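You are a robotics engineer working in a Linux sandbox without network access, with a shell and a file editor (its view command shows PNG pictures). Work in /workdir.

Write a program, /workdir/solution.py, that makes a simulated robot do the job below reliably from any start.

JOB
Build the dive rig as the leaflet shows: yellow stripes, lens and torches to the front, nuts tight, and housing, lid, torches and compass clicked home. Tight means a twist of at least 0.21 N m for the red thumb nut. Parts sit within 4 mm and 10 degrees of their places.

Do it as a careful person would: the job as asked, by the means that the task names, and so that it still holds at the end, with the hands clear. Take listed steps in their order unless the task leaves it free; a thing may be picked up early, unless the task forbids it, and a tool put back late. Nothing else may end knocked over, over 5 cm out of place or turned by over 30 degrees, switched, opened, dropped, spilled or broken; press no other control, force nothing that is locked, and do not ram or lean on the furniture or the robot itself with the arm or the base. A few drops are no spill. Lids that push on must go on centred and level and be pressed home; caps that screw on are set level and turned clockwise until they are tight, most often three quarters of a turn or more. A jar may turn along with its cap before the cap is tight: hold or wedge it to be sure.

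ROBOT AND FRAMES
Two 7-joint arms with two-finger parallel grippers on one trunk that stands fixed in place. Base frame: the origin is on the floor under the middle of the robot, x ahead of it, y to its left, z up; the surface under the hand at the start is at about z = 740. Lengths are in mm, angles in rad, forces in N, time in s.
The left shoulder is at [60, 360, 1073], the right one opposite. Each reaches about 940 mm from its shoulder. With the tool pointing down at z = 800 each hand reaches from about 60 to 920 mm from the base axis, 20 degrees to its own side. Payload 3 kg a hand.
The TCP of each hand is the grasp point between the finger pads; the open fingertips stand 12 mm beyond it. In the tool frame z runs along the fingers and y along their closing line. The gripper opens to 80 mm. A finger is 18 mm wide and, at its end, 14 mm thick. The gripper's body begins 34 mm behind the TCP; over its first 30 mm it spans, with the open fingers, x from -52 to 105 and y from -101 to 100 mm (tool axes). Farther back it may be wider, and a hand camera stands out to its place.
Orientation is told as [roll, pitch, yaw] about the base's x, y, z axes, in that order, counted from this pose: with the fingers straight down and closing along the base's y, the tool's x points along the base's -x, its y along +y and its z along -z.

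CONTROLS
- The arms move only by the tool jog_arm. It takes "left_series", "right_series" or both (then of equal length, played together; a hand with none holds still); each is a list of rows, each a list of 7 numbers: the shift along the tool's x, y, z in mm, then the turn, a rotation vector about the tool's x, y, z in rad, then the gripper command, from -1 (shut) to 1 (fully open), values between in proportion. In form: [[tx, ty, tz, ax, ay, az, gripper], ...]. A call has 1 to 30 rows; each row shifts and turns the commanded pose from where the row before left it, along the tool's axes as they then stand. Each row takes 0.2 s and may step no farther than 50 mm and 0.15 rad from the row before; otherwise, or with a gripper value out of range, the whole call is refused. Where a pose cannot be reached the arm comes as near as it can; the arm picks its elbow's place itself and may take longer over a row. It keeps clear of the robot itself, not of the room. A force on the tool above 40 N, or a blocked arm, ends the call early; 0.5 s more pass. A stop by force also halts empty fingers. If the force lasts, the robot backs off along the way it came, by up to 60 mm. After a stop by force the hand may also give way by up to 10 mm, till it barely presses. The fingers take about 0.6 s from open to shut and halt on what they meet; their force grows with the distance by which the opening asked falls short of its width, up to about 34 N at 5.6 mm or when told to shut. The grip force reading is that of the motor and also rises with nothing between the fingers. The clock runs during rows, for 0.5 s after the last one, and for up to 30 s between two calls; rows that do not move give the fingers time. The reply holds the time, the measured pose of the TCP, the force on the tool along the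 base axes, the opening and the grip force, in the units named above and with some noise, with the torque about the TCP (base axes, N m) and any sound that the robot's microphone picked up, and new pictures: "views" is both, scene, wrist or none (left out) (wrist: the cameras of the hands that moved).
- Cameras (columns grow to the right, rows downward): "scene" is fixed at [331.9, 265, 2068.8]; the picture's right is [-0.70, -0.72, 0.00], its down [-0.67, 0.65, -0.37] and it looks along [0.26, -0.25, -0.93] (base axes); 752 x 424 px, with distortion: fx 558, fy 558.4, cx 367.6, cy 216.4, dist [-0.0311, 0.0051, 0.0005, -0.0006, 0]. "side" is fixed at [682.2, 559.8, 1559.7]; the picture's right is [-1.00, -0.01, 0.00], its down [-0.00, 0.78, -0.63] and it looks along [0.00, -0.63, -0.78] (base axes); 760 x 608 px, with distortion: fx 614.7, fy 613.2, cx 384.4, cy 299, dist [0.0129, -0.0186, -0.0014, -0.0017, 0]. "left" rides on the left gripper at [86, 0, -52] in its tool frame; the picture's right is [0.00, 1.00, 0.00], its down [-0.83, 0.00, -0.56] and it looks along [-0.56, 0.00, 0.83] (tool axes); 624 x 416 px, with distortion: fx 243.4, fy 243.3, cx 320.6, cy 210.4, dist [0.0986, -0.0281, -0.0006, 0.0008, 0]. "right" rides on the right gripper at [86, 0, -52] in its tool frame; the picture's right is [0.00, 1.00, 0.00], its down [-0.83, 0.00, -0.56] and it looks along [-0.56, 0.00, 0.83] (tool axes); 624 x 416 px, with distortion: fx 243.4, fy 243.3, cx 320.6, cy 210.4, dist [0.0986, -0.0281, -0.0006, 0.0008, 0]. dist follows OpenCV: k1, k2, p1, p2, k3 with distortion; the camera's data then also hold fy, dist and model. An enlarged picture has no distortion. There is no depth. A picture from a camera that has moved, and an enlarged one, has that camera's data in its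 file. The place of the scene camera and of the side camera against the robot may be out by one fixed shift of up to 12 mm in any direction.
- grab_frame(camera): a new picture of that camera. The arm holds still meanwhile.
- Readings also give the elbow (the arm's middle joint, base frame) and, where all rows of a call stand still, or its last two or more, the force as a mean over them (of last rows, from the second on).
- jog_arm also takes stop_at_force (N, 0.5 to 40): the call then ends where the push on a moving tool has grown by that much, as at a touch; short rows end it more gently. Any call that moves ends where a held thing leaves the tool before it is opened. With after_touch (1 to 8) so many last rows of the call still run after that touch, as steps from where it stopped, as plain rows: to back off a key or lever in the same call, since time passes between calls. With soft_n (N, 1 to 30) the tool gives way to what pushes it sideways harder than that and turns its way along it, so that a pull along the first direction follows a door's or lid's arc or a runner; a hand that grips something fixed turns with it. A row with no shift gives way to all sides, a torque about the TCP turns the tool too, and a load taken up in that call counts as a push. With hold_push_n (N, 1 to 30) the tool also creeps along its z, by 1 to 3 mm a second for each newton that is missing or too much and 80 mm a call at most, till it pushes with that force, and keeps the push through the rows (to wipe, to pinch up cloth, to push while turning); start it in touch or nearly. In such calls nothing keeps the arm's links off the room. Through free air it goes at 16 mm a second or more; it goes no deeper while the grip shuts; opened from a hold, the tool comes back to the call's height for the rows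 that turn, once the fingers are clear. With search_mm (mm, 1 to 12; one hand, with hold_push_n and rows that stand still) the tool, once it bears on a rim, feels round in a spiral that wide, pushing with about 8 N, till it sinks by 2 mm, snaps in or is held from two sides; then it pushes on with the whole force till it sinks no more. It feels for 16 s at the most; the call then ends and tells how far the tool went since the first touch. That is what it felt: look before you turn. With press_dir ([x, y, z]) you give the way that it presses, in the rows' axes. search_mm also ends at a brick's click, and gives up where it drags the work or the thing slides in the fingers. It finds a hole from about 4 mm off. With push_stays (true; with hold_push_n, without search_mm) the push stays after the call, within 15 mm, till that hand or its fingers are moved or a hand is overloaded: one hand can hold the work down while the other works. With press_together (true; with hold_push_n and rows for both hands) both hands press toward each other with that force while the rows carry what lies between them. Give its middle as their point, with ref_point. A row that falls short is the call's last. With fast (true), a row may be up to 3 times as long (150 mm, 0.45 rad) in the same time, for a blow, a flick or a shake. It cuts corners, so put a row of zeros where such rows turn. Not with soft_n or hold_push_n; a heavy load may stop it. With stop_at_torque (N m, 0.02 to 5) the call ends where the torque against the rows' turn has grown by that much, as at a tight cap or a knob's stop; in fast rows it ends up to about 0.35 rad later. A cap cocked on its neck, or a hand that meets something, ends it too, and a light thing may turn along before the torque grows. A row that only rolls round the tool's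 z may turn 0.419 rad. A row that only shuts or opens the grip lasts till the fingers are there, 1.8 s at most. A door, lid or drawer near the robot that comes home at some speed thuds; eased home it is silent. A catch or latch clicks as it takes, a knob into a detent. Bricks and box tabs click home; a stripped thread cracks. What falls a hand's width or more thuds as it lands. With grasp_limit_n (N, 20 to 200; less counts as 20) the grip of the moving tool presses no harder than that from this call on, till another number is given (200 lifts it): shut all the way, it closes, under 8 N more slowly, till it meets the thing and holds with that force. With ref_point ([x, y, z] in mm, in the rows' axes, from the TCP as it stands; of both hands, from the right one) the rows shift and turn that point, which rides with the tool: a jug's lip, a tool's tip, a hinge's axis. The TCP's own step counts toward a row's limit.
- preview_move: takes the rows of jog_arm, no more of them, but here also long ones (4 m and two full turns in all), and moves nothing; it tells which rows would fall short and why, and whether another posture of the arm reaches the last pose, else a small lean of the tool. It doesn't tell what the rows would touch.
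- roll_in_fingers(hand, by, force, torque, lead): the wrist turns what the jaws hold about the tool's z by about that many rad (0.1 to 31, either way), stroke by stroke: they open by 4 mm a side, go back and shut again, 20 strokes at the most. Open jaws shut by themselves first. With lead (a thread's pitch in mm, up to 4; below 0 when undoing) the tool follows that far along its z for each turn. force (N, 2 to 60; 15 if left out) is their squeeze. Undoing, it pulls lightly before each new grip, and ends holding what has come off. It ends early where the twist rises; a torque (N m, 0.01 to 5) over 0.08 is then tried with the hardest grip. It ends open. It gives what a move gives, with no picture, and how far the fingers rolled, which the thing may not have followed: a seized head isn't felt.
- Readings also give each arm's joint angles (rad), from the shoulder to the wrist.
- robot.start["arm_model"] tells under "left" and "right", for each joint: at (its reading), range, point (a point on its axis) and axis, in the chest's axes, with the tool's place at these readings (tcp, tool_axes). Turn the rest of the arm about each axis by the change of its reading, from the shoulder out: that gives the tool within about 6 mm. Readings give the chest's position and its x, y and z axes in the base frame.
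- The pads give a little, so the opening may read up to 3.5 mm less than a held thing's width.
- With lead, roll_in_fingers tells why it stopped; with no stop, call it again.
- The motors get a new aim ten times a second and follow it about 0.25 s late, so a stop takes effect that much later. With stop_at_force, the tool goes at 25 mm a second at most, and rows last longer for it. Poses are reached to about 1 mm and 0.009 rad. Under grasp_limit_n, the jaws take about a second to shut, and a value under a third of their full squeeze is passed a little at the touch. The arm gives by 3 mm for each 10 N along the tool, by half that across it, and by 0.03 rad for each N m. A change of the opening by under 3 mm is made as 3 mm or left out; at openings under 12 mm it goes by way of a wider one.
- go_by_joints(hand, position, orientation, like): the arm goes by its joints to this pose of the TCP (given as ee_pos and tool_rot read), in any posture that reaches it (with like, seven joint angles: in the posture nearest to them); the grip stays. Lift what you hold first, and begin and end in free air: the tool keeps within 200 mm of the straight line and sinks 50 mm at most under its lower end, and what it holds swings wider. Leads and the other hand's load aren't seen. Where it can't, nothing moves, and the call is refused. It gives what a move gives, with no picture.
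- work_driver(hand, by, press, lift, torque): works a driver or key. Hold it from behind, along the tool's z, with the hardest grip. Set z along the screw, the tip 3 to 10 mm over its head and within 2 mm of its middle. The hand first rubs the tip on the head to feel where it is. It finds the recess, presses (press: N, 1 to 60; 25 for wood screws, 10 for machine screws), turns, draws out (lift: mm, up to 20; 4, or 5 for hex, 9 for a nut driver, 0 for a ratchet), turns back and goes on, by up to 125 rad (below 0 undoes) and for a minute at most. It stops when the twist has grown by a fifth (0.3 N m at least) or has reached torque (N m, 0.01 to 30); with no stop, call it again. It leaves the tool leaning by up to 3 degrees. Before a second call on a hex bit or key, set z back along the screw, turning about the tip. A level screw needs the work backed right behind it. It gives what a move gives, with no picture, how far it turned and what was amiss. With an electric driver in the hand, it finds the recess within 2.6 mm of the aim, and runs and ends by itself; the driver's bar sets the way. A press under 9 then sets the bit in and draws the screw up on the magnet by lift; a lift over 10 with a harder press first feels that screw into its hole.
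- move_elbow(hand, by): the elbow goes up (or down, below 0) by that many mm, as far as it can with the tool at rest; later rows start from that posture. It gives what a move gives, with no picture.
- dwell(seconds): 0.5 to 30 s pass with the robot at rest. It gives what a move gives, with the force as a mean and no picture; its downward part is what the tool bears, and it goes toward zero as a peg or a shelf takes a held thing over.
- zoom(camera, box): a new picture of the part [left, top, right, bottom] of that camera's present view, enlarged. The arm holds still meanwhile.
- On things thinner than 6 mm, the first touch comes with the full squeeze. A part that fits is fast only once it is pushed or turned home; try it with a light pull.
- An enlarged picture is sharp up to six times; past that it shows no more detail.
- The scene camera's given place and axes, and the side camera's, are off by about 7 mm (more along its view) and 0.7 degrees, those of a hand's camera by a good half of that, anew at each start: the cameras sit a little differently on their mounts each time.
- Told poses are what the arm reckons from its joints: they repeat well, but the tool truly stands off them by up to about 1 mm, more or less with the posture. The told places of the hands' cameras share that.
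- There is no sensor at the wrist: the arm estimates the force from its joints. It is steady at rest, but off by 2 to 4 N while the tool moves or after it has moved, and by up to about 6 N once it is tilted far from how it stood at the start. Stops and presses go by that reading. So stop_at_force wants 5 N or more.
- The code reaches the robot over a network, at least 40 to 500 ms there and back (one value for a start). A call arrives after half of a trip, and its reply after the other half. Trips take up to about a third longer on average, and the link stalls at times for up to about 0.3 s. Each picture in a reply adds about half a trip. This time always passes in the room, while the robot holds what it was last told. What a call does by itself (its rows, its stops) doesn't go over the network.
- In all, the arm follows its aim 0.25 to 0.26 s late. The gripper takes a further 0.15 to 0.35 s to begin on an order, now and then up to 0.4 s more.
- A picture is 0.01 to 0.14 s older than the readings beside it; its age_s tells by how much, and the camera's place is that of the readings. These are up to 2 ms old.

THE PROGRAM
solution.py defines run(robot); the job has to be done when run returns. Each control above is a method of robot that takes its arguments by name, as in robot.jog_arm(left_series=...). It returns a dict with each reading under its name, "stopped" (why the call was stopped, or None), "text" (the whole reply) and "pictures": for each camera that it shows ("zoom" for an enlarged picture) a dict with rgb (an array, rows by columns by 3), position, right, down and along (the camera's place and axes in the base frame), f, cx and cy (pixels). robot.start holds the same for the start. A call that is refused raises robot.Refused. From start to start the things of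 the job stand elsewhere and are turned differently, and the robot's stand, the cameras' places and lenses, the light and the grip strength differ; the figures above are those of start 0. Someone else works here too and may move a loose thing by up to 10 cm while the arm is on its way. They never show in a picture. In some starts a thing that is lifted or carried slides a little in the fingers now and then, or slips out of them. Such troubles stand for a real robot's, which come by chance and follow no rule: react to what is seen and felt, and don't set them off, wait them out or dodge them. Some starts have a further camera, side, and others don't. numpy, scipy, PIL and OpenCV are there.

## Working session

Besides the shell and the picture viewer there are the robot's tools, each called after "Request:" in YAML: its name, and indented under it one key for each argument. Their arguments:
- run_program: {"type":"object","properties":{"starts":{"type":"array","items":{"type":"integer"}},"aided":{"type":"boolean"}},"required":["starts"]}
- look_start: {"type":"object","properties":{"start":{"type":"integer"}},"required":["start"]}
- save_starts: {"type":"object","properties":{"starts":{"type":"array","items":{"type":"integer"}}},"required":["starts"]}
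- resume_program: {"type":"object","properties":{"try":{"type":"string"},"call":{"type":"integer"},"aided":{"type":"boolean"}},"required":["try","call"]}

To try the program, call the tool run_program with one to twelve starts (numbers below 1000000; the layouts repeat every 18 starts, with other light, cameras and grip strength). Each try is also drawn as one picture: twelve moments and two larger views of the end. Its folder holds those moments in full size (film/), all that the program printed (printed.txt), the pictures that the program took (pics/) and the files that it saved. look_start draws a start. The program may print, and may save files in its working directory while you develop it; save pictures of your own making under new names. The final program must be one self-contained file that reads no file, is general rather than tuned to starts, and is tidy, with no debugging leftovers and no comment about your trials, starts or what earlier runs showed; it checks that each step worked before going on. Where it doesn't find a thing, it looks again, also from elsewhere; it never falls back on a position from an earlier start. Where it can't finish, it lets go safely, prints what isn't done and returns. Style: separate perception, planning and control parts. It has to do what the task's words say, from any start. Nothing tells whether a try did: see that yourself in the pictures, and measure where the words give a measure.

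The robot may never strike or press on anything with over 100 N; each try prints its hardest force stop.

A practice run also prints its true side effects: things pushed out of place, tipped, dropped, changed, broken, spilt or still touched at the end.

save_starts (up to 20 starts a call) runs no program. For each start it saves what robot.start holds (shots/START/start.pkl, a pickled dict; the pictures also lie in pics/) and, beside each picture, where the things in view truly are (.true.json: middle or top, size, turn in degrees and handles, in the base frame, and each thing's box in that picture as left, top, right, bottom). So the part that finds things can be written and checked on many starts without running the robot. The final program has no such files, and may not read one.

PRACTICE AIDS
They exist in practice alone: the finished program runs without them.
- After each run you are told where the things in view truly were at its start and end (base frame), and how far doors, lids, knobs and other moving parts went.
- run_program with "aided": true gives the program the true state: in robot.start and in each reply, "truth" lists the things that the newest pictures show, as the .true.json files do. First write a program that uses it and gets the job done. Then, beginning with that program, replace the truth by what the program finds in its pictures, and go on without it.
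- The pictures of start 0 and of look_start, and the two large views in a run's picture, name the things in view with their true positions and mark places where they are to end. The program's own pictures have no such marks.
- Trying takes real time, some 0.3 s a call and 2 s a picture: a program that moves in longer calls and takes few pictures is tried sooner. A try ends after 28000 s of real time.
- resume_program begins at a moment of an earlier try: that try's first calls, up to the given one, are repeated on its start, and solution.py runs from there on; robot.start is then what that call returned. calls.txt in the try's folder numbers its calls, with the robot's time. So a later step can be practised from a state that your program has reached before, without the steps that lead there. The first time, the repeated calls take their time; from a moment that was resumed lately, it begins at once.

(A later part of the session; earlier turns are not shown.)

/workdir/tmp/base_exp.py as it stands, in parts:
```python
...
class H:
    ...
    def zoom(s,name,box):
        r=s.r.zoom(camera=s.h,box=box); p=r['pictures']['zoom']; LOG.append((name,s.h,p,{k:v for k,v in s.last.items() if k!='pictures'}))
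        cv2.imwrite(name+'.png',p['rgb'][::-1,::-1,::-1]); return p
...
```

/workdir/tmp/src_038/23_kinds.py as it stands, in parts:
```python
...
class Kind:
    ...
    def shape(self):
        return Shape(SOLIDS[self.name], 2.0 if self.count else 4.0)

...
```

View /workdir/tmp/end038.png

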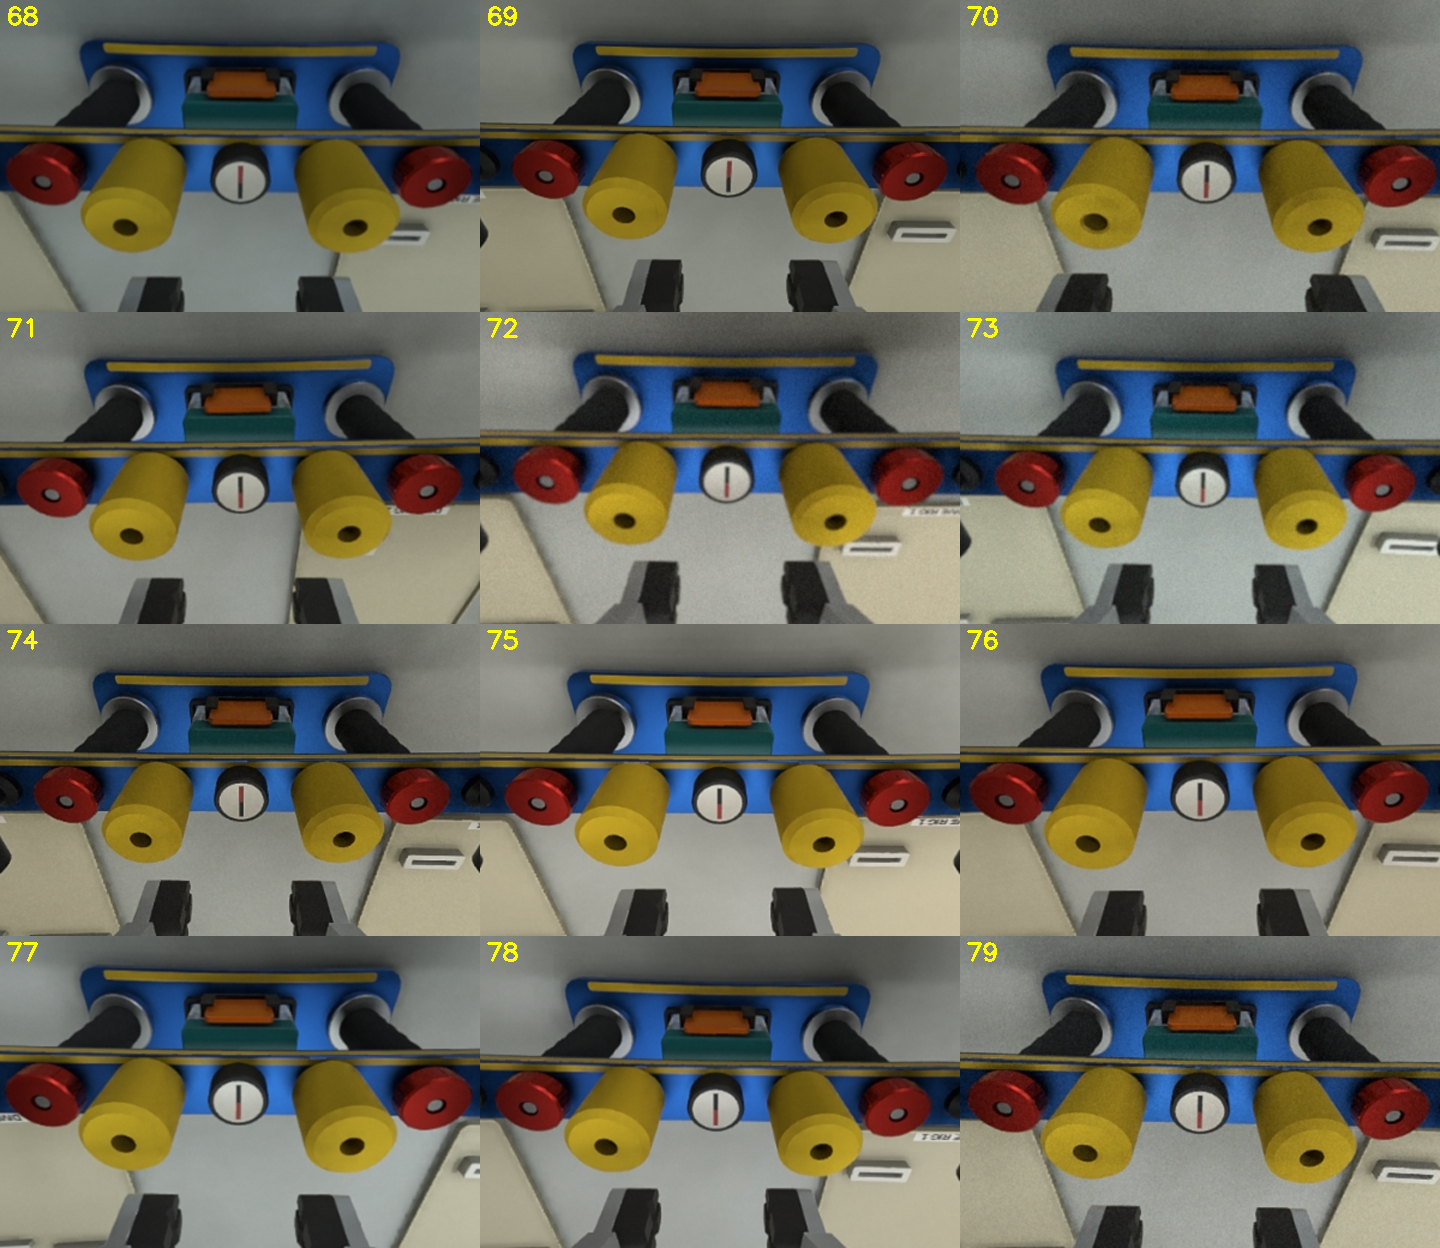

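```bash
cd /workdir; ls pics runs | head -40; ls runs | sed 's/_start.*//' | sort | uniq -c | head -8; ls runs/001*/pics runs/002*/pics 2>/dev/null | head -60; cat src/32_find.py; cat tmp/dev.py
```

```text
pics:

runs:
002_start0
003_start0
004_start0
005_start0
006_start0
007_start0
008_start0
010_start0
011_start1
011_start11
011_start12
011_start14
011_start16
011_start17
011_start2
011_start4
011_start8
011_start9
012_start0
013_start0
014_start0
015_start0
016_start0
017_start0
018_start1
018_start2
018_start3
018_start5
019_start4
019_start6
019_start7
019_start8
020_start1
020_start10
020_start11
020_start12
020_start13
      1 002
      1 003
      1 004
      1 005
      1 006
      1 007
      1 008
      1 010
runs/002_start0/pics:
000_left.json
000_left.png
000_right.json
000_right.png
000_scene.json
000_scene.png
000_side.json
000_side.png
002_right.json
002_right.png
003_zoom.json
003_zoom.png


# ----------------------------------------------------------------------------
# Perception: finding things
# ----------------------------------------------------------------------------

class Template:
    """The coloured surface of a shape in one resting pose, for trying many places at once."""

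    def __init__(self, shape, rest, key):
        points, normals = apply(rest, shape.surface), shape.normal @ rest[:3, :3].T
        upper = normals[:, 2] > -0.3
        colours = [c for c in np.unique(shape.colour[upper]) if c not in (ANY, CLEAR, STEEL)]
        groups = [thinned(np.flatnonzero(upper & (shape.colour == c)), 90 if c == key else 30)
                  for c in colours]
        chosen = np.concatenate(groups)
        self.points, self.normals, self.colour = points[chosen], normals[chosen], shape.colour[chosen]
        self.groups = (self.colour[:, None] == np.array(colours)).astype(float)
        self.say = np.where(np.array(colours) == key, 2.0, 1.0)
        self.anchors = self.points[self.colour == key]
        self.radius = norm(self.points[:, :2], axis=1).max()

    @staticmethod
    def turned(points, yaw):
        c, s = np.cos(yaw)[:, None], np.sin(yaw)[:, None]
        x, y, z = points[..., 0], points[..., 1], points[..., 2]
        return np.stack([c * x - s * y, s * x + c * y, z + 0 * c], axis=-1)

    def spread(self, points, places, z):
        return self.turned(points, places[:, 2]) + (places * [1, 1, 0] + z * UP)[:, None]

    def scores(self, view, places, z):
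        """How well the picture's colours agree with each (x, y, yaw)."""
        points = self.spread(self.points, places, z)
        toward = unit(view.pose[:3, 3] - points)
        seen = np.maximum((self.turned(self.normals, places[:, 2]) * toward).sum(axis=-1), 0)
        uv = view.project(points)
        match = np.where(view.inside(uv, 0), view.match(uv, self.colour), 0.5)
        shown = seen @ self.groups
        say = self.say * np.minimum(shown / self.groups.sum(axis=0) * 6, 1)
        return ((seen * match) @ self.groups / (shown + 1e-9) * say).sum(axis=1) / (say.sum(axis=1) + 1e-9)

    def best_place(self, view, pixels, z, yaws):
        """The place, with a yaw in the given range, that best explains a patch of key colour."""
        rng = np.random.default_rng(0)
        anchors = self.anchors[rng.integers(len(self.anchors), size=900)]
        yaw = rng.uniform(*yaws, size=len(anchors))
        spots = view.on_plane(pixels[rng.integers(len(pixels), size=len(yaw))], z + anchors[:, 2])
        places = np.c_[(spots - self.turned(anchors[:, None], yaw)[:, 0])[:, :2], yaw]
        for step in np.geomspace(self.radius / 5, 0.8, 6):
            places = places[np.argsort(-self.scores(view, places, z))[:20]]
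            spread = step * np.array([1, 1, min(1.5 / self.radius, np.ptp(yaws))])
            places = np.r_[places, np.repeat(places, 12, axis=0) + spread * rng.standard_normal((240, 3))]
        scores = self.scores(view, places, z)
        return places[scores.argmax()], scores.max()


class TrayTemplate(Template):
    """A tray is known by being beige just inside its rim and not just outside."""

    def __init__(self, shape):
        super().__init__(shape, pose(), BEIGE)
        rings = [along_ring(outline(shape.high[:2] - 20, 20 + gap)[0], 20)[0] for gap in (-12, -4, 4, 12)]
        self.inner, self.outer = (np.c_[np.r_[a, b], np.full(len(a) + len(b), 6.0)]
                                  for a, b in (rings[:2], rings[2:]))

    def scores(self, view, places, z):
        shares = []
        for ring in (self.inner, self.outer):
            uv = view.project(self.spread(ring, places, z))
            shares.append(np.where(view.inside(uv, 0), view.match(uv, BEIGE), 0.3).mean(axis=1))
        return shares[0] - 0.7 * shares[1]


class OutlineTemplate(Template):
    """A thing of the table's colour is known by its even top, which ends at its outline."""

    def __init__(self, shape, rest, key):
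        super().__init__(shape, rest, key)
        points, side = along_ring(outline(shape.high[:2] - 5, 5)[0], 4)
        out = outline((0, 0), 1)[1][side]
        self.rings = [np.c_[points + gap * out, np.full(len(points), shape.high[2])] for gap in (-3.5, 1.5)]

    def scores(self, view, places, z):
        inner, outer = (view.lookup(view.tone, view.project(self.spread(ring, places, z))).mean(axis=-1)
                        for ring in self.rings)
        top = np.median(inner, axis=1, keepdims=True)
        agree = ramp(np.abs(inner - top), 0.05, 0.01) * ramp(np.abs(outer - top), -0.04, 0.06)
        return super().scores(view, places, z) * (0.2 + 0.8 * agree.mean(axis=1))


def patches(view, colour, taken, least):
    """The pixels of each patch of a colour that is not yet accounted for."""
    mask = ((view.colours[..., colour] > 0.5) & ~taken).astype(np.uint8)
    joined = cv2.morphologyEx(mask, cv2.MORPH_CLOSE, np.ones((5, 5), np.uint8))
    count, labels, stats, _ = cv2.connectedComponentsWithStats(joined)
    for label in range(1, count):
        if stats[label, cv2.CC_STAT_AREA] >= least:
            yield np.argwhere((labels == label) & (mask > 0))[:, ::-1].astype(float)


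def ring_centres(view, radii, z, taken, most=4):
    """The likeliest middles of concentric circles that lie level at height z."""
    corners = view.on_plane(view.size * np.array([[0, 0], [0, 1], [1, 0], [1, 1]]), z)[:, :2]
    low = np.maximum(corners.min(axis=0), view.pose[:2, 3] - 400)
    high = np.minimum(corners.max(axis=0), view.pose[:2, 3] + 500)
    grid = np.stack(np.meshgrid(*map(np.arange, low, high), [z], indexing="ij"), axis=-1)[:, :, 0]
    uv = view.project(grid).astype(np.float32)
    level = cv2.remap(view.tone.mean(axis=2), uv[..., 0], uv[..., 1], cv2.INTER_LINEAR)
    free = cv2.remap((~taken).astype(np.float32), uv[..., 0], uv[..., 1], cv2.INTER_NEAREST)
    gx, gy = np.gradient(cv2.GaussianBlur(level, (0, 0), 0.8))
    ways = (gx + 1j * gy) ** 2 / (gx ** 2 + gy ** 2 + 0.006 ** 2) * free * view.inside(uv)
    reach = int(max(radii)) + 3
    offset = np.add.outer(np.arange(-reach, reach + 1), 1j * np.arange(-reach, reach + 1))
    kernel = sum(np.exp(-0.5 * (np.abs(offset) - r) ** 2) / r ** 0.5 for r in radii)
    kernel = kernel / kernel.sum() * np.exp(2j * np.angle(offset))
    votes = cv2.filter2D(ways.real, -1, kernel.real) + cv2.filter2D(ways.imag, -1, kernel.imag)
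    for _ in range(most):
        i, j = np.unravel_index(votes.argmax(), votes.shape)
        if votes[i, j] < 0.2:
            return
        yield grid[i, j]
        votes[max(i - 15, 0):i + 15, max(j - 15, 0):j + 15] = 0


import glob,pickle,sys,json,os
def load(upto='99'):
    g={'__name__':'lib'}
    import types; m=types.ModuleType('lib'); sys.modules['lib']=m
    for f in sorted(glob.glob('/workdir/src/*.py')):
        if os.path.basename(f)[:2]<=upto: exec(compile(open(f).read(),f,'exec'),m.__dict__)
    return m
lib=load()
lib.TRACE=lib.CHECKPOINT=lambda *a:None
from lib import *
def overlay(view,items,scale=2,others=(),crop=None,col=(0,255,0)):
    im=cv2.resize(view.rgb[:,:,::-1],None,fx=scale,fy=scale,interpolation=cv2.INTER_CUBIC).copy()
    C=inv(view.pose); alluv=[]
    for k,(sh,T) in enumerate(items):
        s=Sighting(view,sh,C@T,[(a,C@b) for j,(a,b) in enumerate(items) if j!=k]+[(a,C@b) for a,b in list(others)+view.blockers],most=3000)
        for u in (s.uv+0.5)*scale-0.5: cv2.circle(im,(int(u[0]*16),int(u[1]*16)),12,col,-1,cv2.LINE_AA,4)
    return im[::-1,::-1].copy()
def sheet(ims,out,cols=2,labels=None):
    h=max(i.shape[0] for i in ims); w=max(i.shape[1] for i in ims); rows=(len(ims)+cols-1)//cols
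    M=np.zeros((rows*h,cols*w,3),np.uint8)
    for k,i in enumerate(ims):
        r,c=divmod(k,cols); M[r*h:r*h+i.shape[0],c*w:c*w+i.shape[1]]=i
        if labels: cv2.putText(M,str(labels[k]),(c*w+3,r*h+16),0,0.55,(0,255,255),1,cv2.LINE_AA)
    cv2.imwrite(out,M)
def ring_report(views,shape,T,others=(),reach=12,width=3.0,minn=25):
    """fit each ring's radius, height, and (x,y) offsets, core"""
    acc={}
    for v in views:
        C=inv(v.pose); s=Sighting(v,shape,C@T,[(a,C@b) for a,b in others],most=6000)
        if len(s.uv)<3: continue
        s.scan(reach); tag=shape.tag[s.index]
        for key in {tuple(t) for t in tag}:
            m=(tag==key).all(1); sol=shape.solids[key[0]]; Rm=sol.at[:3,:3]
            t=shape.tangent[s.index[m]]; out=np.cross(t,Rm[:,2])
            if key[1]<0: out=unit(shape.left[s.index[m]]+shape.right[s.index[m]])
            ol=out@Rm; P=s.points[m]
            dirs=[out,np.tile(Rm[:,2],(m.sum(),1)),np.sign(ol[:,:1])*(abs(ol[:,:1])>.05)*Rm[:,0],np.sign(ol[:,1:2])*(abs(ol[:,1:2])>.05)*Rm[:,1],np.tile(Rm[:,0],(m.sum(),1)),np.tile(Rm[:,1],(m.sum(),1))]
            J=np.column_stack([((v.pixels(apply(C@T,P+.01*d))-s.uv[m])*s.across[m]).sum(1)/.01 for d in dirs])
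            acc.setdefault(key,[]).append((J,s.steps[m],s.strength[m]))
    for key in sorted(acc):
        J,st,w0=(np.concatenate(c) for c in zip(*acc[key])); sol=shape.solids[key[0]]
        if len(J)<minn: continue
        rect=max(sol.core)>0
        sg=np.array([1e-3 if rect else 1,1,1 if rect else 1e-3,1 if rect else 1e-3,1,1]); x=np.zeros(6)
        for wd in [width]*6+[width*.6]*5+[1.2]*5+[.8]*6:
            off=st-(J@x)[:,None]; w=w0*np.exp(-.5*(off/wd)**2); tt=w.sum(1); o=(w*off).sum(1)/(tt+1e-9); ww=tt/(tt+.15)
            H=J.T@(J*ww[:,None])+np.diag(3/sg**2); x=x+np.linalg.solve(H,J.T@(ww*o)-3*x/sg**2)
        pr=sol.profile[key[1]] if key[1]>=0 else (0,0)
        size='half %.2f %.2f'%(sol.core[0]+pr[0]+x[2],sol.core[1]+pr[0]+x[3]) if rect else 'r %.2f'%(pr[0]+x[0])
        print('  solid %d ring %2d %-14s -> %s z %.2f off %.2f %.2f  n=%d agree %.2f'%(*key,tuple(pr),size,pr[1]+x[1],x[4],x[5],len(J),ww.mean()/.85))
from truth import truth
def meas(r,h): return pose(*r[h+'_ee_pos'],*r[h+'_tool_rot'][::-1])@TOOL_DOWN
@lru_cache(None)
def run8():
    S,C,B=pickle.load(open('/workdir/tmp/ba.pkl','rb')); out={}
    for n,h,p,r in pickle.load(open('/workdir/runs/008_start0/log.pkl','rb')):
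        if h+'_ee_pos' not in r: continue
        v=View(p,meas(r,h)@CAMERA_MOUNT@twist(C['010_start0',h][:6]),np.array({'left':[185,187,178.],'right':[135,140,138.]}[h])); v.hand=h; v.name=n; out.setdefault(n.rsplit('_',1)[0],[]).append(v)
    return out
def crop(view,items,size=310,margin=1.15,draw=True,centre=None,half=None,gamma=.7):
    sh,T=items[0]; C=inv(view.pose)
    uv=view.pixels(apply(C@T,sh.edge)); uv=uv[view.inside(uv)]
    c=(uv.min(0)+uv.max(0))/2; h=(uv.max(0)-uv.min(0)).max()/2*margin; k=size/2/h
    M=np.array([[-k,0,size/2+k*c[0]],[0,-k,size/2+k*c[1]]]); im=cv2.warpAffine((255*(view.rgb[:,:,::-1]/255.)**gamma).astype(np.uint8),M,(size,size),flags=cv2.INTER_CUBIC)
    if draw:
      for j,(sh,T) in enumerate(items):
        s=Sighting(view,sh,C@T,[(a,C@b) for i,(a,b) in enumerate(items) if i!=j]+[(a,C@b) for a,b in view.blockers],most=3000)
        for u in s.uv@M[:,:2].T+M[:,2]: cv2.circle(im,(int(u[0]*16),int(u[1]*16)),12,(0,255,0),-1,cv2.LINE_AA,4)
    return im
def survey_views(s):
    S,C,B=pickle.load(open('/workdir/tmp/ba.pkl','rb')); d='010_start0' if s==0 else f'011_start{s}'; out={}
    L=pickle.load(open(f'/workdir/runs/{d}/log.pkl','rb')); grey={}
    for n,h,p,r in L:
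        if n[:4]=='wide': grey.setdefault(h,[]).append(p['rgb'][20:110,200:420].reshape(-1,3))
    for n,h,p,r in L:
        if n[:4] in('wide','zoom'):
            v=View(p,meas(r,h)@CAMERA_MOUNT@twist(C[d,h][:6]),np.median(np.concatenate(grey[h]),axis=0)); v.hand=h; v.tool=meas(r,h); out[n,h]=v
    return out
def ortho(v,z,x0,x1,y0,y1,k=1.0):
    X,Y=np.meshgrid(np.arange(x1,x0,-1/k),np.arange(y1,y0,-1/k),indexing='ij'); uv=v.project(np.stack([X,Y,X*0+z],-1)).astype(np.float32)
    im=cv2.remap(v.rgb[:,:,::-1].copy(),uv[...,0],uv[...,1],cv2.INTER_CUBIC)
    for x in range(int(np.ceil(x0/50))*50,x1,50): cv2.line(im,(0,int((x1-x)*k)),(6,int((x1-x)*k)),(0,255,255)); cv2.putText(im,str(x),(8,int((x1-x)*k)+4),0,.35,(0,255,255))
    for y in range(int(np.ceil(y0/50))*50,y1,50): cv2.line(im,(int((y1-y)*k),0),(int((y1-y)*k),6),(0,255,255)); cv2.putText(im,str(y),(int((y1-y)*k)-10,16),0,.35,(0,255,255))
    return im
KEY={'rig base':'base','trim weight':'weight','hand grip':'grip','rig camera':'camera','filter':'filter','top bar':'bar','float':'float','rig housing':'housing','housing lid':'lid','thumb nut':'nut','torch':'torch'}
def true_poses(s):
    out=[]
    for t in truth(s):
        k=[v for n,v in KEY.items() if n in t['name']][0]; T=pose(*t['centre'][:2],t['foot_top_z'][0],np.radians(t['yaw']))
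        out.append((k,T@pose(y=4.5) if k=='housing' else T))
    return out
def with_fingers(V):
    for v in V.values(): v.blockers=[(finger_shape(80),v.tool)]
    return V
class Run:
    def __init__(s,name):
        s.dir=glob.glob(f'/workdir/runs/{name}*')[0]; s.start,s.log,s.fits=pickle.load(open(s.dir+'/log.pkl','rb'))
    def reading(s,n):
        return next(r for _,_,r in s.log[n::-1] if 'left_ee_pos' in r)
    def view(s,n,place=None,grey=None):
        name,k,r=s.log[n]; p=dict(next(iter(r['pictures'].values()))); p['rgb']=cv2.imdecode(p['rgb'],1); h=k['camera']; rd=s.reading(n)
        v=View(p,place if place is not None else meas(rd,h)@CAMERA_MOUNT,grey); v.tool=meas(rd,h); v.blockers=[(finger_shape(round(rd[h+'_width'])),v.tool)]; return v
    def fit(s,k):
        f=dict(s.fits[k]); f['views']=[s.view(*v) for v in f['views']]
        for key in('bodies','others'): f[key]=[(KINDS[n].shape,T) for n,T in f[key] if n]
        return f
    def show(s,k,scale=1):
        f=s.fit(k); M=f['pose']@inv(f['bodies'][0][1])
        return [overlay(v,[(a,M@T) for a,T in f['bodies']],scale,f['others']) for v in f['views']]
    def calls(s,a,b,h=None):
        for n in range(a-1,min(b,len(s.log))):
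            name,k,r=s.log[n]
            if 'left_ee_pos' not in r: continue
            hh=h or k.get('hand') or ('left' if 'left_series' in k else 'right'); rows=np.array(k.get(hh+'_series',[[0]*7]))
            print(n+1,name[:4],hh[0],len(rows),rows[:,:3].sum(0).round(1),k.get('stop_at_force',''),'t',r['t'],r[hh+'_ee_pos'],r[hh+'_tool_rot'],'F',r[hh+'_ft_force'],'M',r[hh+'_wrist_torque'],'w',r[hh+'_width'],'STOP' if r['stopped'] else '')
```

```bash
cd /workdir; cat src/30_view.py | sed -n 45,260p; sed -n 280,340p src/33_scene.py
```

```text
    @cached_property
    def balanced(self):
        """The picture, smoothed and scaled so that the table top is grey 1."""
        return cv2.GaussianBlur(self.rgb.astype(np.float32), (0, 0), 0.7) / self.grey.astype(np.float32)

    @cached_property
    def tone(self):
        """Brightness on a scale on which dark and light edges count alike."""
        return np.sqrt(self.balanced + np.float32(0.04))

    @cached_property
    def colours(self):
        """For each pixel and each of COLOURS, how well they match (0 to 1)."""
        hue, sat, value = cv2.split(cv2.cvtColor(self.balanced, cv2.COLOR_RGB2HSV))
        out = np.ones(hue.shape + (len(COLOURS),), np.float32)
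        for colour, (middle, width, least) in HUES.items():
            off = np.abs((hue - middle + 180) % 360 - 180)
            out[..., colour] = (ramp(off, 1.5 * width, width) * ramp(sat, least - 0.15, least)
                                * ramp(value * sat, 0.04, 0.09))
        dull = ramp(value * sat, 0.36, 0.24)
        out[..., BLACK] = ramp(value, 0.65, 0.48) * ramp(value * sat, 0.15, 0.09)
        out[..., WHITE] = dull * ramp(value, 0.5, 0.75)
        out[..., STEEL] = out[..., CLEAR] = dull * ramp(value, 0.25, 0.45)
        warm = ramp(np.abs(hue - 42), 25, 15)
        out[..., BEIGE] = warm * ramp(sat, 0.06, 0.1) * ramp(sat, 0.4, 0.3) * ramp(value, 0.3, 0.5)
        return out

    @cached_property
    def edginess(self):
        """For each pixel, how near it is to an edge (0 to 1), turned by twice the angle at which that runs."""
        down, right = np.gradient(self.tone, axis=(0, 1))
        runs = ((down - 1j * right) ** 2).sum(axis=-1)
        slope = np.sqrt((down ** 2 + right ** 2).sum(axis=-1))
        far, nearest = distance_transform_edt(slope - cv2.GaussianBlur(slope, (0, 0), 2.5) < 0.004, return_indices=True)
        return np.exp(1j * np.angle(runs))[tuple(nearest)] / (1 + (far / (self.focal[0] / 200)) ** 2)

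    def lookup(self, image, uv, *layer):
        col = np.clip(np.rint(uv[..., 0]).astype(int), 0, self.size[0] - 1)
        row = np.clip(np.rint(uv[..., 1]).astype(int), 0, self.size[1] - 1)
        return image[(row, col, *layer)]

    def match(self, uv, colour):
        """How well the pixels at uv match the colours that are expected there."""
        return self.lookup(self.colours, uv, colour)

    def covered(self, things, colour=ANY, margin=2):
        """A mask of the pixels that the hand, or these (shape, pose) pairs with this colour, cover."""
        mask = np.zeros(self.rgb.shape[:2], np.uint8)
        for shape, T in list(things) + self.blockers:
            chosen = shape.paint != CLEAR if colour == ANY else np.isin(shape.paint, (ANY, colour))
            faces = apply(inv(self.pose) @ T, shape.triangles[chosen])
            corners = self.pixels(faces[faces[..., 2].min(axis=1) > 5])
            for face in np.rint(corners[self.inside(corners, -150).any(axis=1)]).astype(np.int32):
                cv2.fillConvexPoly(mask, face, 1)
        return cv2.dilate(mask, np.ones((2 * margin + 1,) * 2, np.uint8)) > 0


def hidden(points, blockers, slack=1.5):
    """Which points (camera frame) lie behind one of the (shape, pose, glass) blockers."""
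    out = np.zeros(len(points), bool)
    if not len(points):
        return out
    depth = np.maximum(points[:, 2], 1.0)
    uv = points[:, :2] / depth[:, None]
    low, high = uv.min(axis=0), uv.max(axis=0)
    for shape, T, see_through in blockers:
        middle = apply(T, shape.middle)
        if middle[2] - shape.radius > depth.max() or middle[2] + shape.radius < 0:
            continue
        eye = inv(T)[:3, 3]
        front = np.einsum("ij,ij->i", shape.facing, eye - shape.triangles[:, 0]) > 0
        faces = apply(T, shape.triangles[front & ((shape.paint != CLEAR) | (not see_through))])
        faces = faces[faces[..., 2].max(axis=1) > 5]
        flat = faces[..., :2] / np.maximum(faces[..., 2:], 1.0)
        behind = faces[..., 2:].min(axis=1) < 1
        lo, hi = np.where(behind, -np.inf, flat.min(axis=1)), np.where(behind, np.inf, flat.max(axis=1))
        near = ((hi > low) & (lo < high)).all(axis=1)
        faces, lo, hi = faces[near], lo[near], hi[near]
        i, k = np.nonzero((uv[:, :1] > lo[:, 0]) & (uv[:, :1] < hi[:, 0])
                          & (uv[:, 1:] > lo[:, 1]) & (uv[:, 1:] < hi[:, 1]))
        sides = np.cross(faces[:, [1, 2, 0]], faces[:, [2, 0, 1]])
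        sides /= np.einsum("ij,ij->i", sides[:, 0], faces[:, 0])[:, None, None] + 1e-18
        weights = np.einsum("ijk,ik->ij", sides[k], points[i])
        out[i[(weights > 0).all(axis=1) & (weights.sum(axis=1) * (1 - slack / depth[i]) > 1)]] = True
    return out


def thinned(indices, most):
    if len(indices) <= most:
        return indices
    return indices[np.linspace(0, len(indices) - 1, most).astype(int)]


class Sighting:
    """The edges and surface of a shape that a view should show at a pose.

    The pose leads from the shape to the camera; blockers are (shape, pose)
    pairs, likewise in the camera's frame.
    """

    def __init__(self, view, shape, T, blockers=(), most=700):
        self.view, self.shape, self.T = view, shape, T
        self.blockers = [(shape, T, False)] + [(s, P, True) for s, P in blockers]
        self.eye = inv(T)[:3, 3]
        ray = self.eye - shape.edge
        left = np.einsum("ij,ij->i", shape.left, ray) > 0
        right = np.einsum("ij,ij->i", shape.right, ray) > 0
        chosen = np.flatnonzero((left != right) | (left & shape.crease))
        chosen = thinned(chosen, 3 * most)
        self.in_picture = float(view.inside(view.pixels(apply(T, shape.edge[chosen]))).mean())
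        chosen = self._seen(shape.edge, chosen, most)
        self.points = shape.edge[chosen]
        self.uv = view.pixels(apply(T, self.points))
        ahead = view.pixels(apply(T, self.points + 0.1 * shape.tangent[chosen]))
        self.along = unit(ahead - self.uv)
        self.across = np.c_[self.along[:, 1], -self.along[:, 0]]
        self.sides = np.where(np.c_[left[chosen], right[chosen]], shape.edge_colours[chosen], ANY)

    def _seen(self, points, chosen, most):
        local = apply(self.T, points[chosen])
        chosen = thinned(chosen[self.view.inside(self.view.pixels(local)) & (local[:, 2] > 10)], most)
        return chosen[~hidden(apply(self.T, points[chosen]), self.blockers)]

    def colour_matches(self):
        """For each colour that should show: how well it does, and at how many points."""
        shape, out = self.shape, []
        square = np.einsum("ij,ij->i", shape.normal, unit(self.eye - shape.surface)) > 0.25
        groups = [thinned(np.flatnonzero(square & (shape.colour == colour)), 120)
                  for colour in np.unique(shape.colour)]
        if groups:
            chosen = self._seen(shape.surface, np.concatenate(groups), 1000)
            colours = shape.colour[chosen]
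            match = self.view.match(self.view.pixels(apply(self.T, shape.surface[chosen])), colours)
            out = [(match[colours == c].mean(), (colours == c).sum()) for c in np.unique(colours)]
        return np.array(out).reshape(-1, 2)

    def scan(self, reach):
        """Look across each edge, reach pixels to either side, for edges in the picture.

        Leaves the steps at which they were found and their strength.
        """
        steps = np.arange(-reach - 2, reach + 3, dtype=np.float32)
        line = self.uv[:, None] + steps[None, :, None] * self.across[:, None]
        rows = []
        for side in (-2.0, -1.0, 0.0, 1.0, 2.0):
            at = (line + side * self.along[:, None]).astype(np.float32)
            rows.append(cv2.remap(self.view.tone, at[..., 0], at[..., 1], cv2.INTER_LINEAR,
                                  borderMode=cv2.BORDER_REPLICATE))
        mean = sum(rows) / 5
        slope = norm(mean[:, 2:] - mean[:, :-2], axis=2) / 2
        askew = norm(rows[3] - rows[1], axis=2)[:, 2:-2] / 2
        before, here, after = slope[:, :-2], slope[:, 1:-1], slope[:, 2:]
        peak = (here >= before) & (here > after)
        strength = peak * ramp(here, 0.004, 0.02) * ramp(here / (askew + 0.004), 1.0, 2.5)
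        line = line[:, 2:-2]
        for side, sign in ((0, 2.0), (1, -2.0)):
            probe = line + sign * self.across[:, None]
            strength *= 0.3 + 0.7 * self.view.match(probe, self.sides[:, side, None])
        self.strength = strength * self.view.inside(line)
        self.steps = steps[2:-2] + 0.5 * peak * (before - after) / (before - 2 * here + after - 1e-9)
        self.reach = reach

    def nearest(self, shift, width):
        """The picture's edge near each shifted model edge, and how sure it is."""
        off = self.steps - shift[:, None]
        weight = self.strength * np.exp(-0.5 * (off / width) ** 2)
        total = weight.sum(axis=1)
        return (weight * off).sum(axis=1) / (total + 1e-9), total / (total + 0.15)

    def shifts(self, T):
        """How far each edge moves across itself when the pose becomes T."""
        return np.einsum("ij,ij->i", self.view.pixels(apply(T, self.points)) - self.uv, self.across)

    def follow_nut(self, views, nut):
        """Bring the place of a nut on its post up to date."""
        result = fit_pose(views, [nut.body], [2, 2, 0.8, 0, 0, 0], self.bodies(but=[nut]))
        TRACE("nut", len(views), result)
        if result.holds:
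            nut.pose = result.pose

    def follow_held(self, views, thing, tool):
        """Bring the pose of a thing in the fingers up to date; the pads keep it centred and square."""
        roll = 0.04 if thing.kind.name == "compass" else 0.008
        others = self.bodies(but=[thing])

        def attempt(loose, swing=0.0):
            sigma = [1.5 * loose, 0.3, 1.5 * loose, 0.008 * loose, 0.04 * loose, roll]
            guess = tool @ pose(pitch=swing) @ inv(tool) @ thing.pose
            return fit_pose(views, [(thing.kind.shape, guess)], sigma, others, frame=tool)

        result = attempt(1)
        if result.score < 0.58:
            result = best_of([result, attempt(3), attempt(5)])
        if not result.holds:
            result = best_of(attempt(4, swing) for swing in (-0.3, 0.3, -0.6, 0.6))
        TRACE("held", thing.kind.name, result)
        if result.holds:
            thing.pose = result.pose
        return result.holds

    def over_seat(self, views, thing, seat, entry):
        """The pose of a part that was let go over its seat, if it is seen there or above it."""
        others = self.bodies(but=[thing])

        def attempt(height, loose):
            turn = 0.04 if thing.kind.turns else 0
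            sigma = loose * np.array([1, 1, 2.5, 0.03, 0.03, turn])
            return fit_pose(views, [(thing.kind.shape, raised(seat, height))], sigma, others)

        result = attempt(0, 1)
        TRACE("seated", thing.kind.name, result)
        if not result.sure:
            result = best_of([result, *(attempt(height, 2) for height in np.arange(0, entry + 8, 8))])
            TRACE("above", thing.kind.name, result)
        return result.pose if result.holds else None
```

```bash
cd /workdir; cat src/31_fit.py | sed -n 52,160p; ls runs/002_start0/pics runs/003_start0/pics runs/004_start0/pics | grep -v json | tr '\n' ' '; python - <<'E'
import glob, cv2, numpy as np
fs=sorted(glob.glob('runs/00[234]_start0/pics/*zoom.png'))
print(len(fs))
T=[]
for f in fs[:30]:
    im=cv2.resize(cv2.imread(f),(240,160)); cv2.putText(im,f[5:8]+'/'+f.split('/')[-1][:3],(2,14),0,.5,(0,0,255),1); T.append(im)
T+= [T[0]*0]*(-len(T)%6)
cv2.imwrite('tmp/m1.png',np.vstack([np.hstack(T[k:k+6]) for k in range(0,len(T),6)]))
E
```

```text
    reach, rows, say = sightings[0].reach, np.arange(len(J)), leverage(J)
    best, scale = np.zeros((1, len(x))), 1.2
    swing = float(np.sqrt((J ** 2).sum(axis=1).mean()))
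    while True:
        width = max(0.2 * scale * swing, 1.0)
        table = gaussian_filter1d(strength, width, axis=1, mode="constant") * width * 2.5
        table = np.pad(np.minimum(table, 1), ((0, 0), (1, 1)))
        trials = np.r_[best, best[rng.integers(len(best), size=2000)]
                       + scale * rng.standard_normal((2000, len(x)))]
        column = np.clip(np.rint(trials @ J.T).astype(int) + reach + 1, 0, 2 * reach + 2)
        score = table[rows, column] @ say - 0.002 * ((trials + x / sigma) ** 2).sum(axis=1)
        best = trials[np.argsort(-score)[:40]]
        if scale * swing < 1.5:
            return best[0] * sigma
        scale *= 0.55


def fit(layout, sigma, rounds=3, search=True):
    """The numbers at which shapes agree best with the edges in their pictures.

    layout(x) lists (view, shape, pose, blockers) as Sighting takes them; sigma
    tells how far each number may be from zero.
    """
    sigma = np.asarray(sigma, float)
    x = np.zeros(len(sigma))
    for turn in range(rounds):
        sightings = [Sighting(*entry) for entry in layout(x)]
        used = [k for k, s in enumerate(sightings) if len(s.uv) > 3]
        sightings = [sightings[k] for k in used]
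        if not sightings:
            return Fit(x, 0.0, 0.0, 0, 0.0)
        probes = [layout(x + 0.01 * step) for step in np.diag(sigma)]
        slopes = [np.column_stack([s.shifts(p[k][2]) for p in probes]) / (0.01 * sigma)
                  for k, s in zip(used, sightings)]
        J = np.concatenate(slopes)
        wide = search and turn < 2
        narrow = 1.0 if turn == 0 else 0.3
        swing = np.percentile(norm(J * sigma, axis=1), 80)
        for s in sightings:
            s.scan(int(np.clip(2.5 * narrow * swing, 7, 90)) if wide else 7)
        step = coarse_step(sightings, slopes, x * narrow, sigma * narrow) if wide else 0 * x
        for width in (2.0, 1.5, 1.2, 1.0, 1.0, 0.8, 0.8, 0.8):
            found = [s.nearest(slope @ step, width) for s, slope in zip(sightings, slopes)]
            off, weight = (np.concatenate(c) for c in zip(*found))
            H = J.T @ (J * weight[:, None]) + np.diag(4 / sigma ** 2)
            step = step + np.linalg.solve(H, J.T @ (weight * off) - 4 * (x + step) / sigma ** 2)
        x = x + step
    match, count = np.concatenate([s.colour_matches() for s in sightings]).T
    count = np.minimum(count, 15)
    return Fit(x, float(weight @ leverage(J * sigma) / 0.85), float(match @ count / max(count.sum(), 1)),
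               len(weight), max(s.in_picture for s in sightings))


def fit_pose(views, bodies, sigma, others=(), frame=None, **options):
    """Refine the pose of the first of some (shape, pose) bodies that move as one.

    sigma is given for shifts along and turns about the axes of frame (if left
    out, the first body's axes at its middle). others are bodies that may hide them.
    """
    shape, guess = bodies[0]
    frame = guess @ pose(*shape.middle) if frame is None else frame
    sigma = np.asarray(sigma, float)
    free = sigma > 0
    cameras = [inv(view.pose) for view in views]
    blockers = [[(s, C @ T) for s, T in list(others) + view.blockers] for view, C in zip(views, cameras)]

    def motion(x):
        step = np.zeros(6)
        step[free] = x
        return frame @ twist(step) @ inv(frame)

    def layout(x):
        entries = []
        for view, C, fixed in zip(views, cameras, blockers):
            moved = [(s, C @ motion(x) @ T) for s, T in bodies]
            entries += [(view, *body, fixed + moved[:k] + moved[k + 1:]) for k, body in enumerate(moved)]
        return entries

    result = fit(layout, sigma[free], **options)
    result.pose = motion(result.x) @ guess
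    return result


def camera_mount(shots):
    """A hand camera's pose on its tool, from (view, opening) shots of the fingers."""
    wires = [(view, finger_wire(opening)) for view, opening in shots]
    result = fit(lambda x: [(view, wire, inv(CAMERA_MOUNT @ twist(x)), []) for view, wire in wires],
                 [3, 3, 6, 0.008, 0.008, 0.008])
    TRACE("mount", result.x.round(3), result.edges)
    return CAMERA_MOUNT @ twist(result.x) if result.edges > 0.5 else None
runs/002_start0/pics: 000_left.png 000_right.png 000_scene.png 000_side.png 002_right.png 003_zoom.png  runs/003_start0/pics: 000_left.png 000_right.png 000_scene.png 000_side.png 003_right.png 004_zoom.png 005_zoom.png 006_zoom.png 007_zoom.png 008_zoom.png 009_zoom.png 011_zoom.png 012_zoom.png 013_zoom.png  runs/004_start0/pics: 000_left.png 000_right.png 000_scene.png 000_side.png 003_zoom.png 004_zoom.png 007_right.png 008_zoom.png 010_right.png 011_zoom.png 014_right.png 015_zoom.png 017_right.png 018_zoom.png 020_right.png 021_zoom.png 024_right.png 025_zoom.png 027_right.png 028_zoom.png 030_right.png 032_zoom.png 035_left.png 036_zoom.png 040_left.png 041_zoom.png 044_left.png 045_zoom.png 047_left.png 048_zoom.png 050_left.png 051_zoom.png 054_left.png 055_zoom.png 057_left.png 058_zoom.png 27
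```

View /workdir/tmp/m1.png

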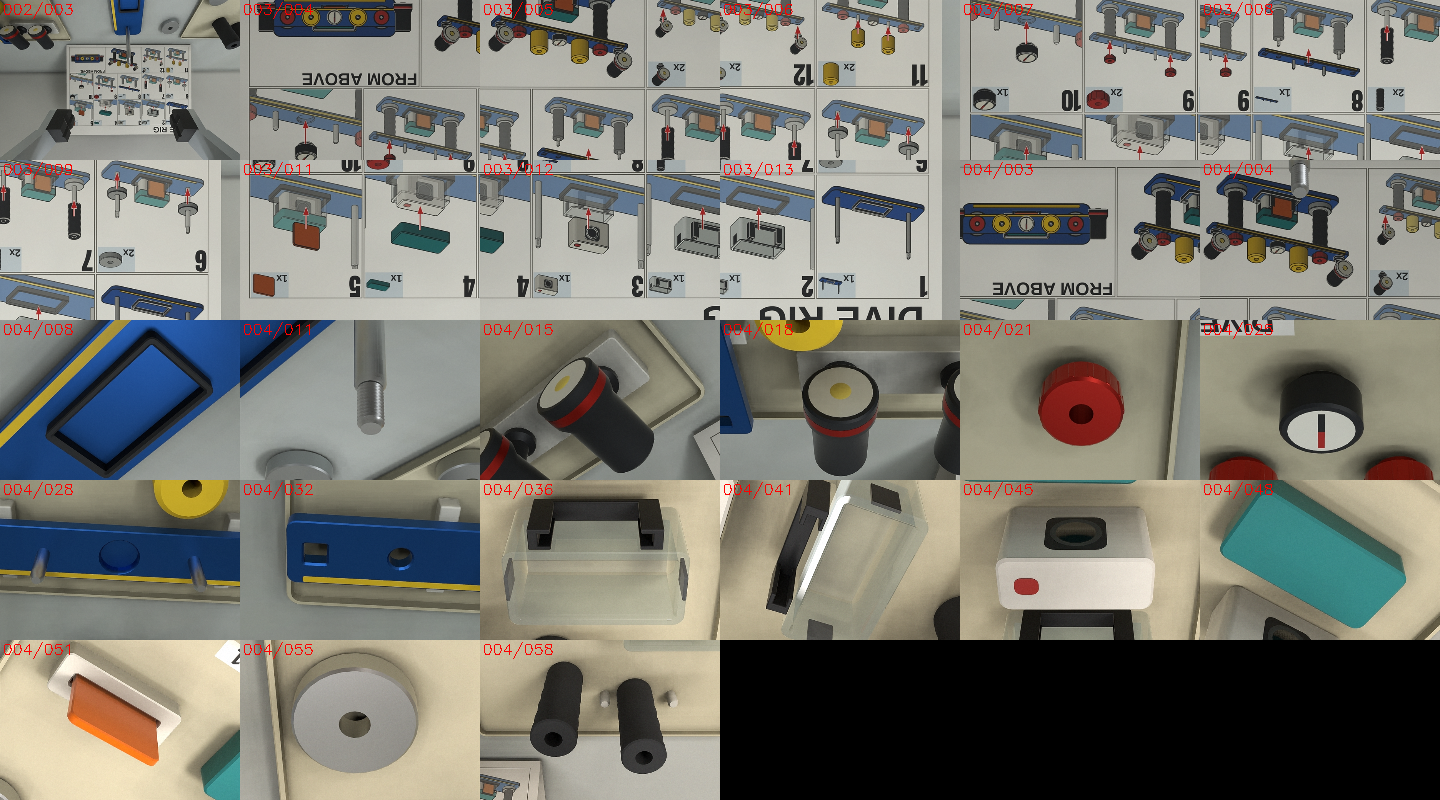

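```bash
cd /workdir; python - <<'E'
import cv2, numpy as np
a=cv2.imread('runs/004_start0/pics/003_zoom.png')[::-1,::-1]
print(a.shape)
h,w=a.shape[:2]
b=cv2.resize(a[int(h*.5):int(h*.8),int(w*.55):int(w*.85)],(w,h),interpolation=cv2.INTER_CUBIC)
cv2.imwrite('tmp/m1.png',np.hstack([a,b]))
E
```

```text
(414, 624, 3)
```

View /workdir/tmp/m1.png

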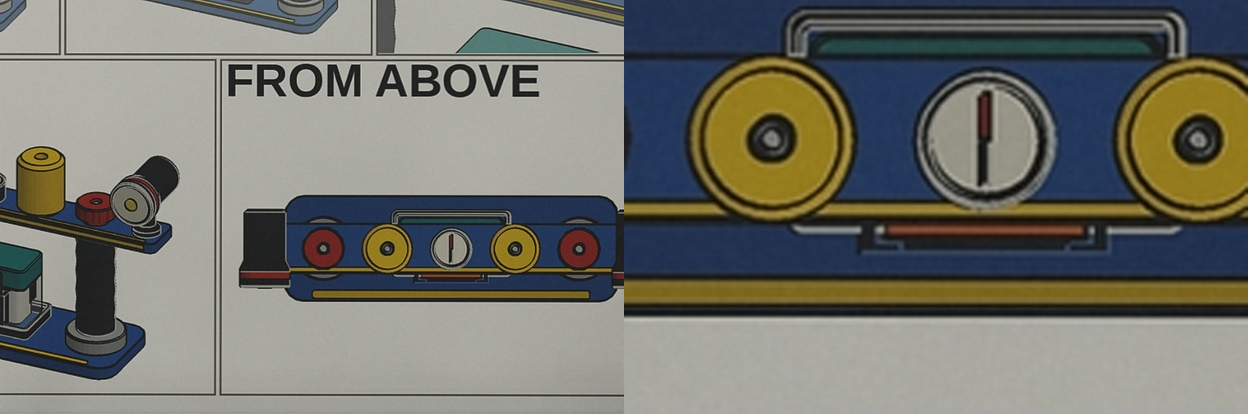

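```bash
cd /workdir; python - <<'E'
import glob, cv2, numpy as np, os
tiles=[]
for s in (70,71,76):
    fs=sorted(glob.glob(f'runs/038_start{s}/pics/*zoom.png'), key=lambda f:int(os.path.basename(f).split('_')[0]))
    for f in fs[-4:-2]:
        im=cv2.resize(cv2.imread(f),(624,416)); cv2.putText(im,f'{s} '+os.path.basename(f),(6,24),0,0.7,(0,0,255),2); tiles.append(im)
cv2.imwrite('tmp/m1.png',np.vstack([np.hstack(tiles[k:k+2]) for k in range(0,6,2)]))
E
```

```text
(no output)
```

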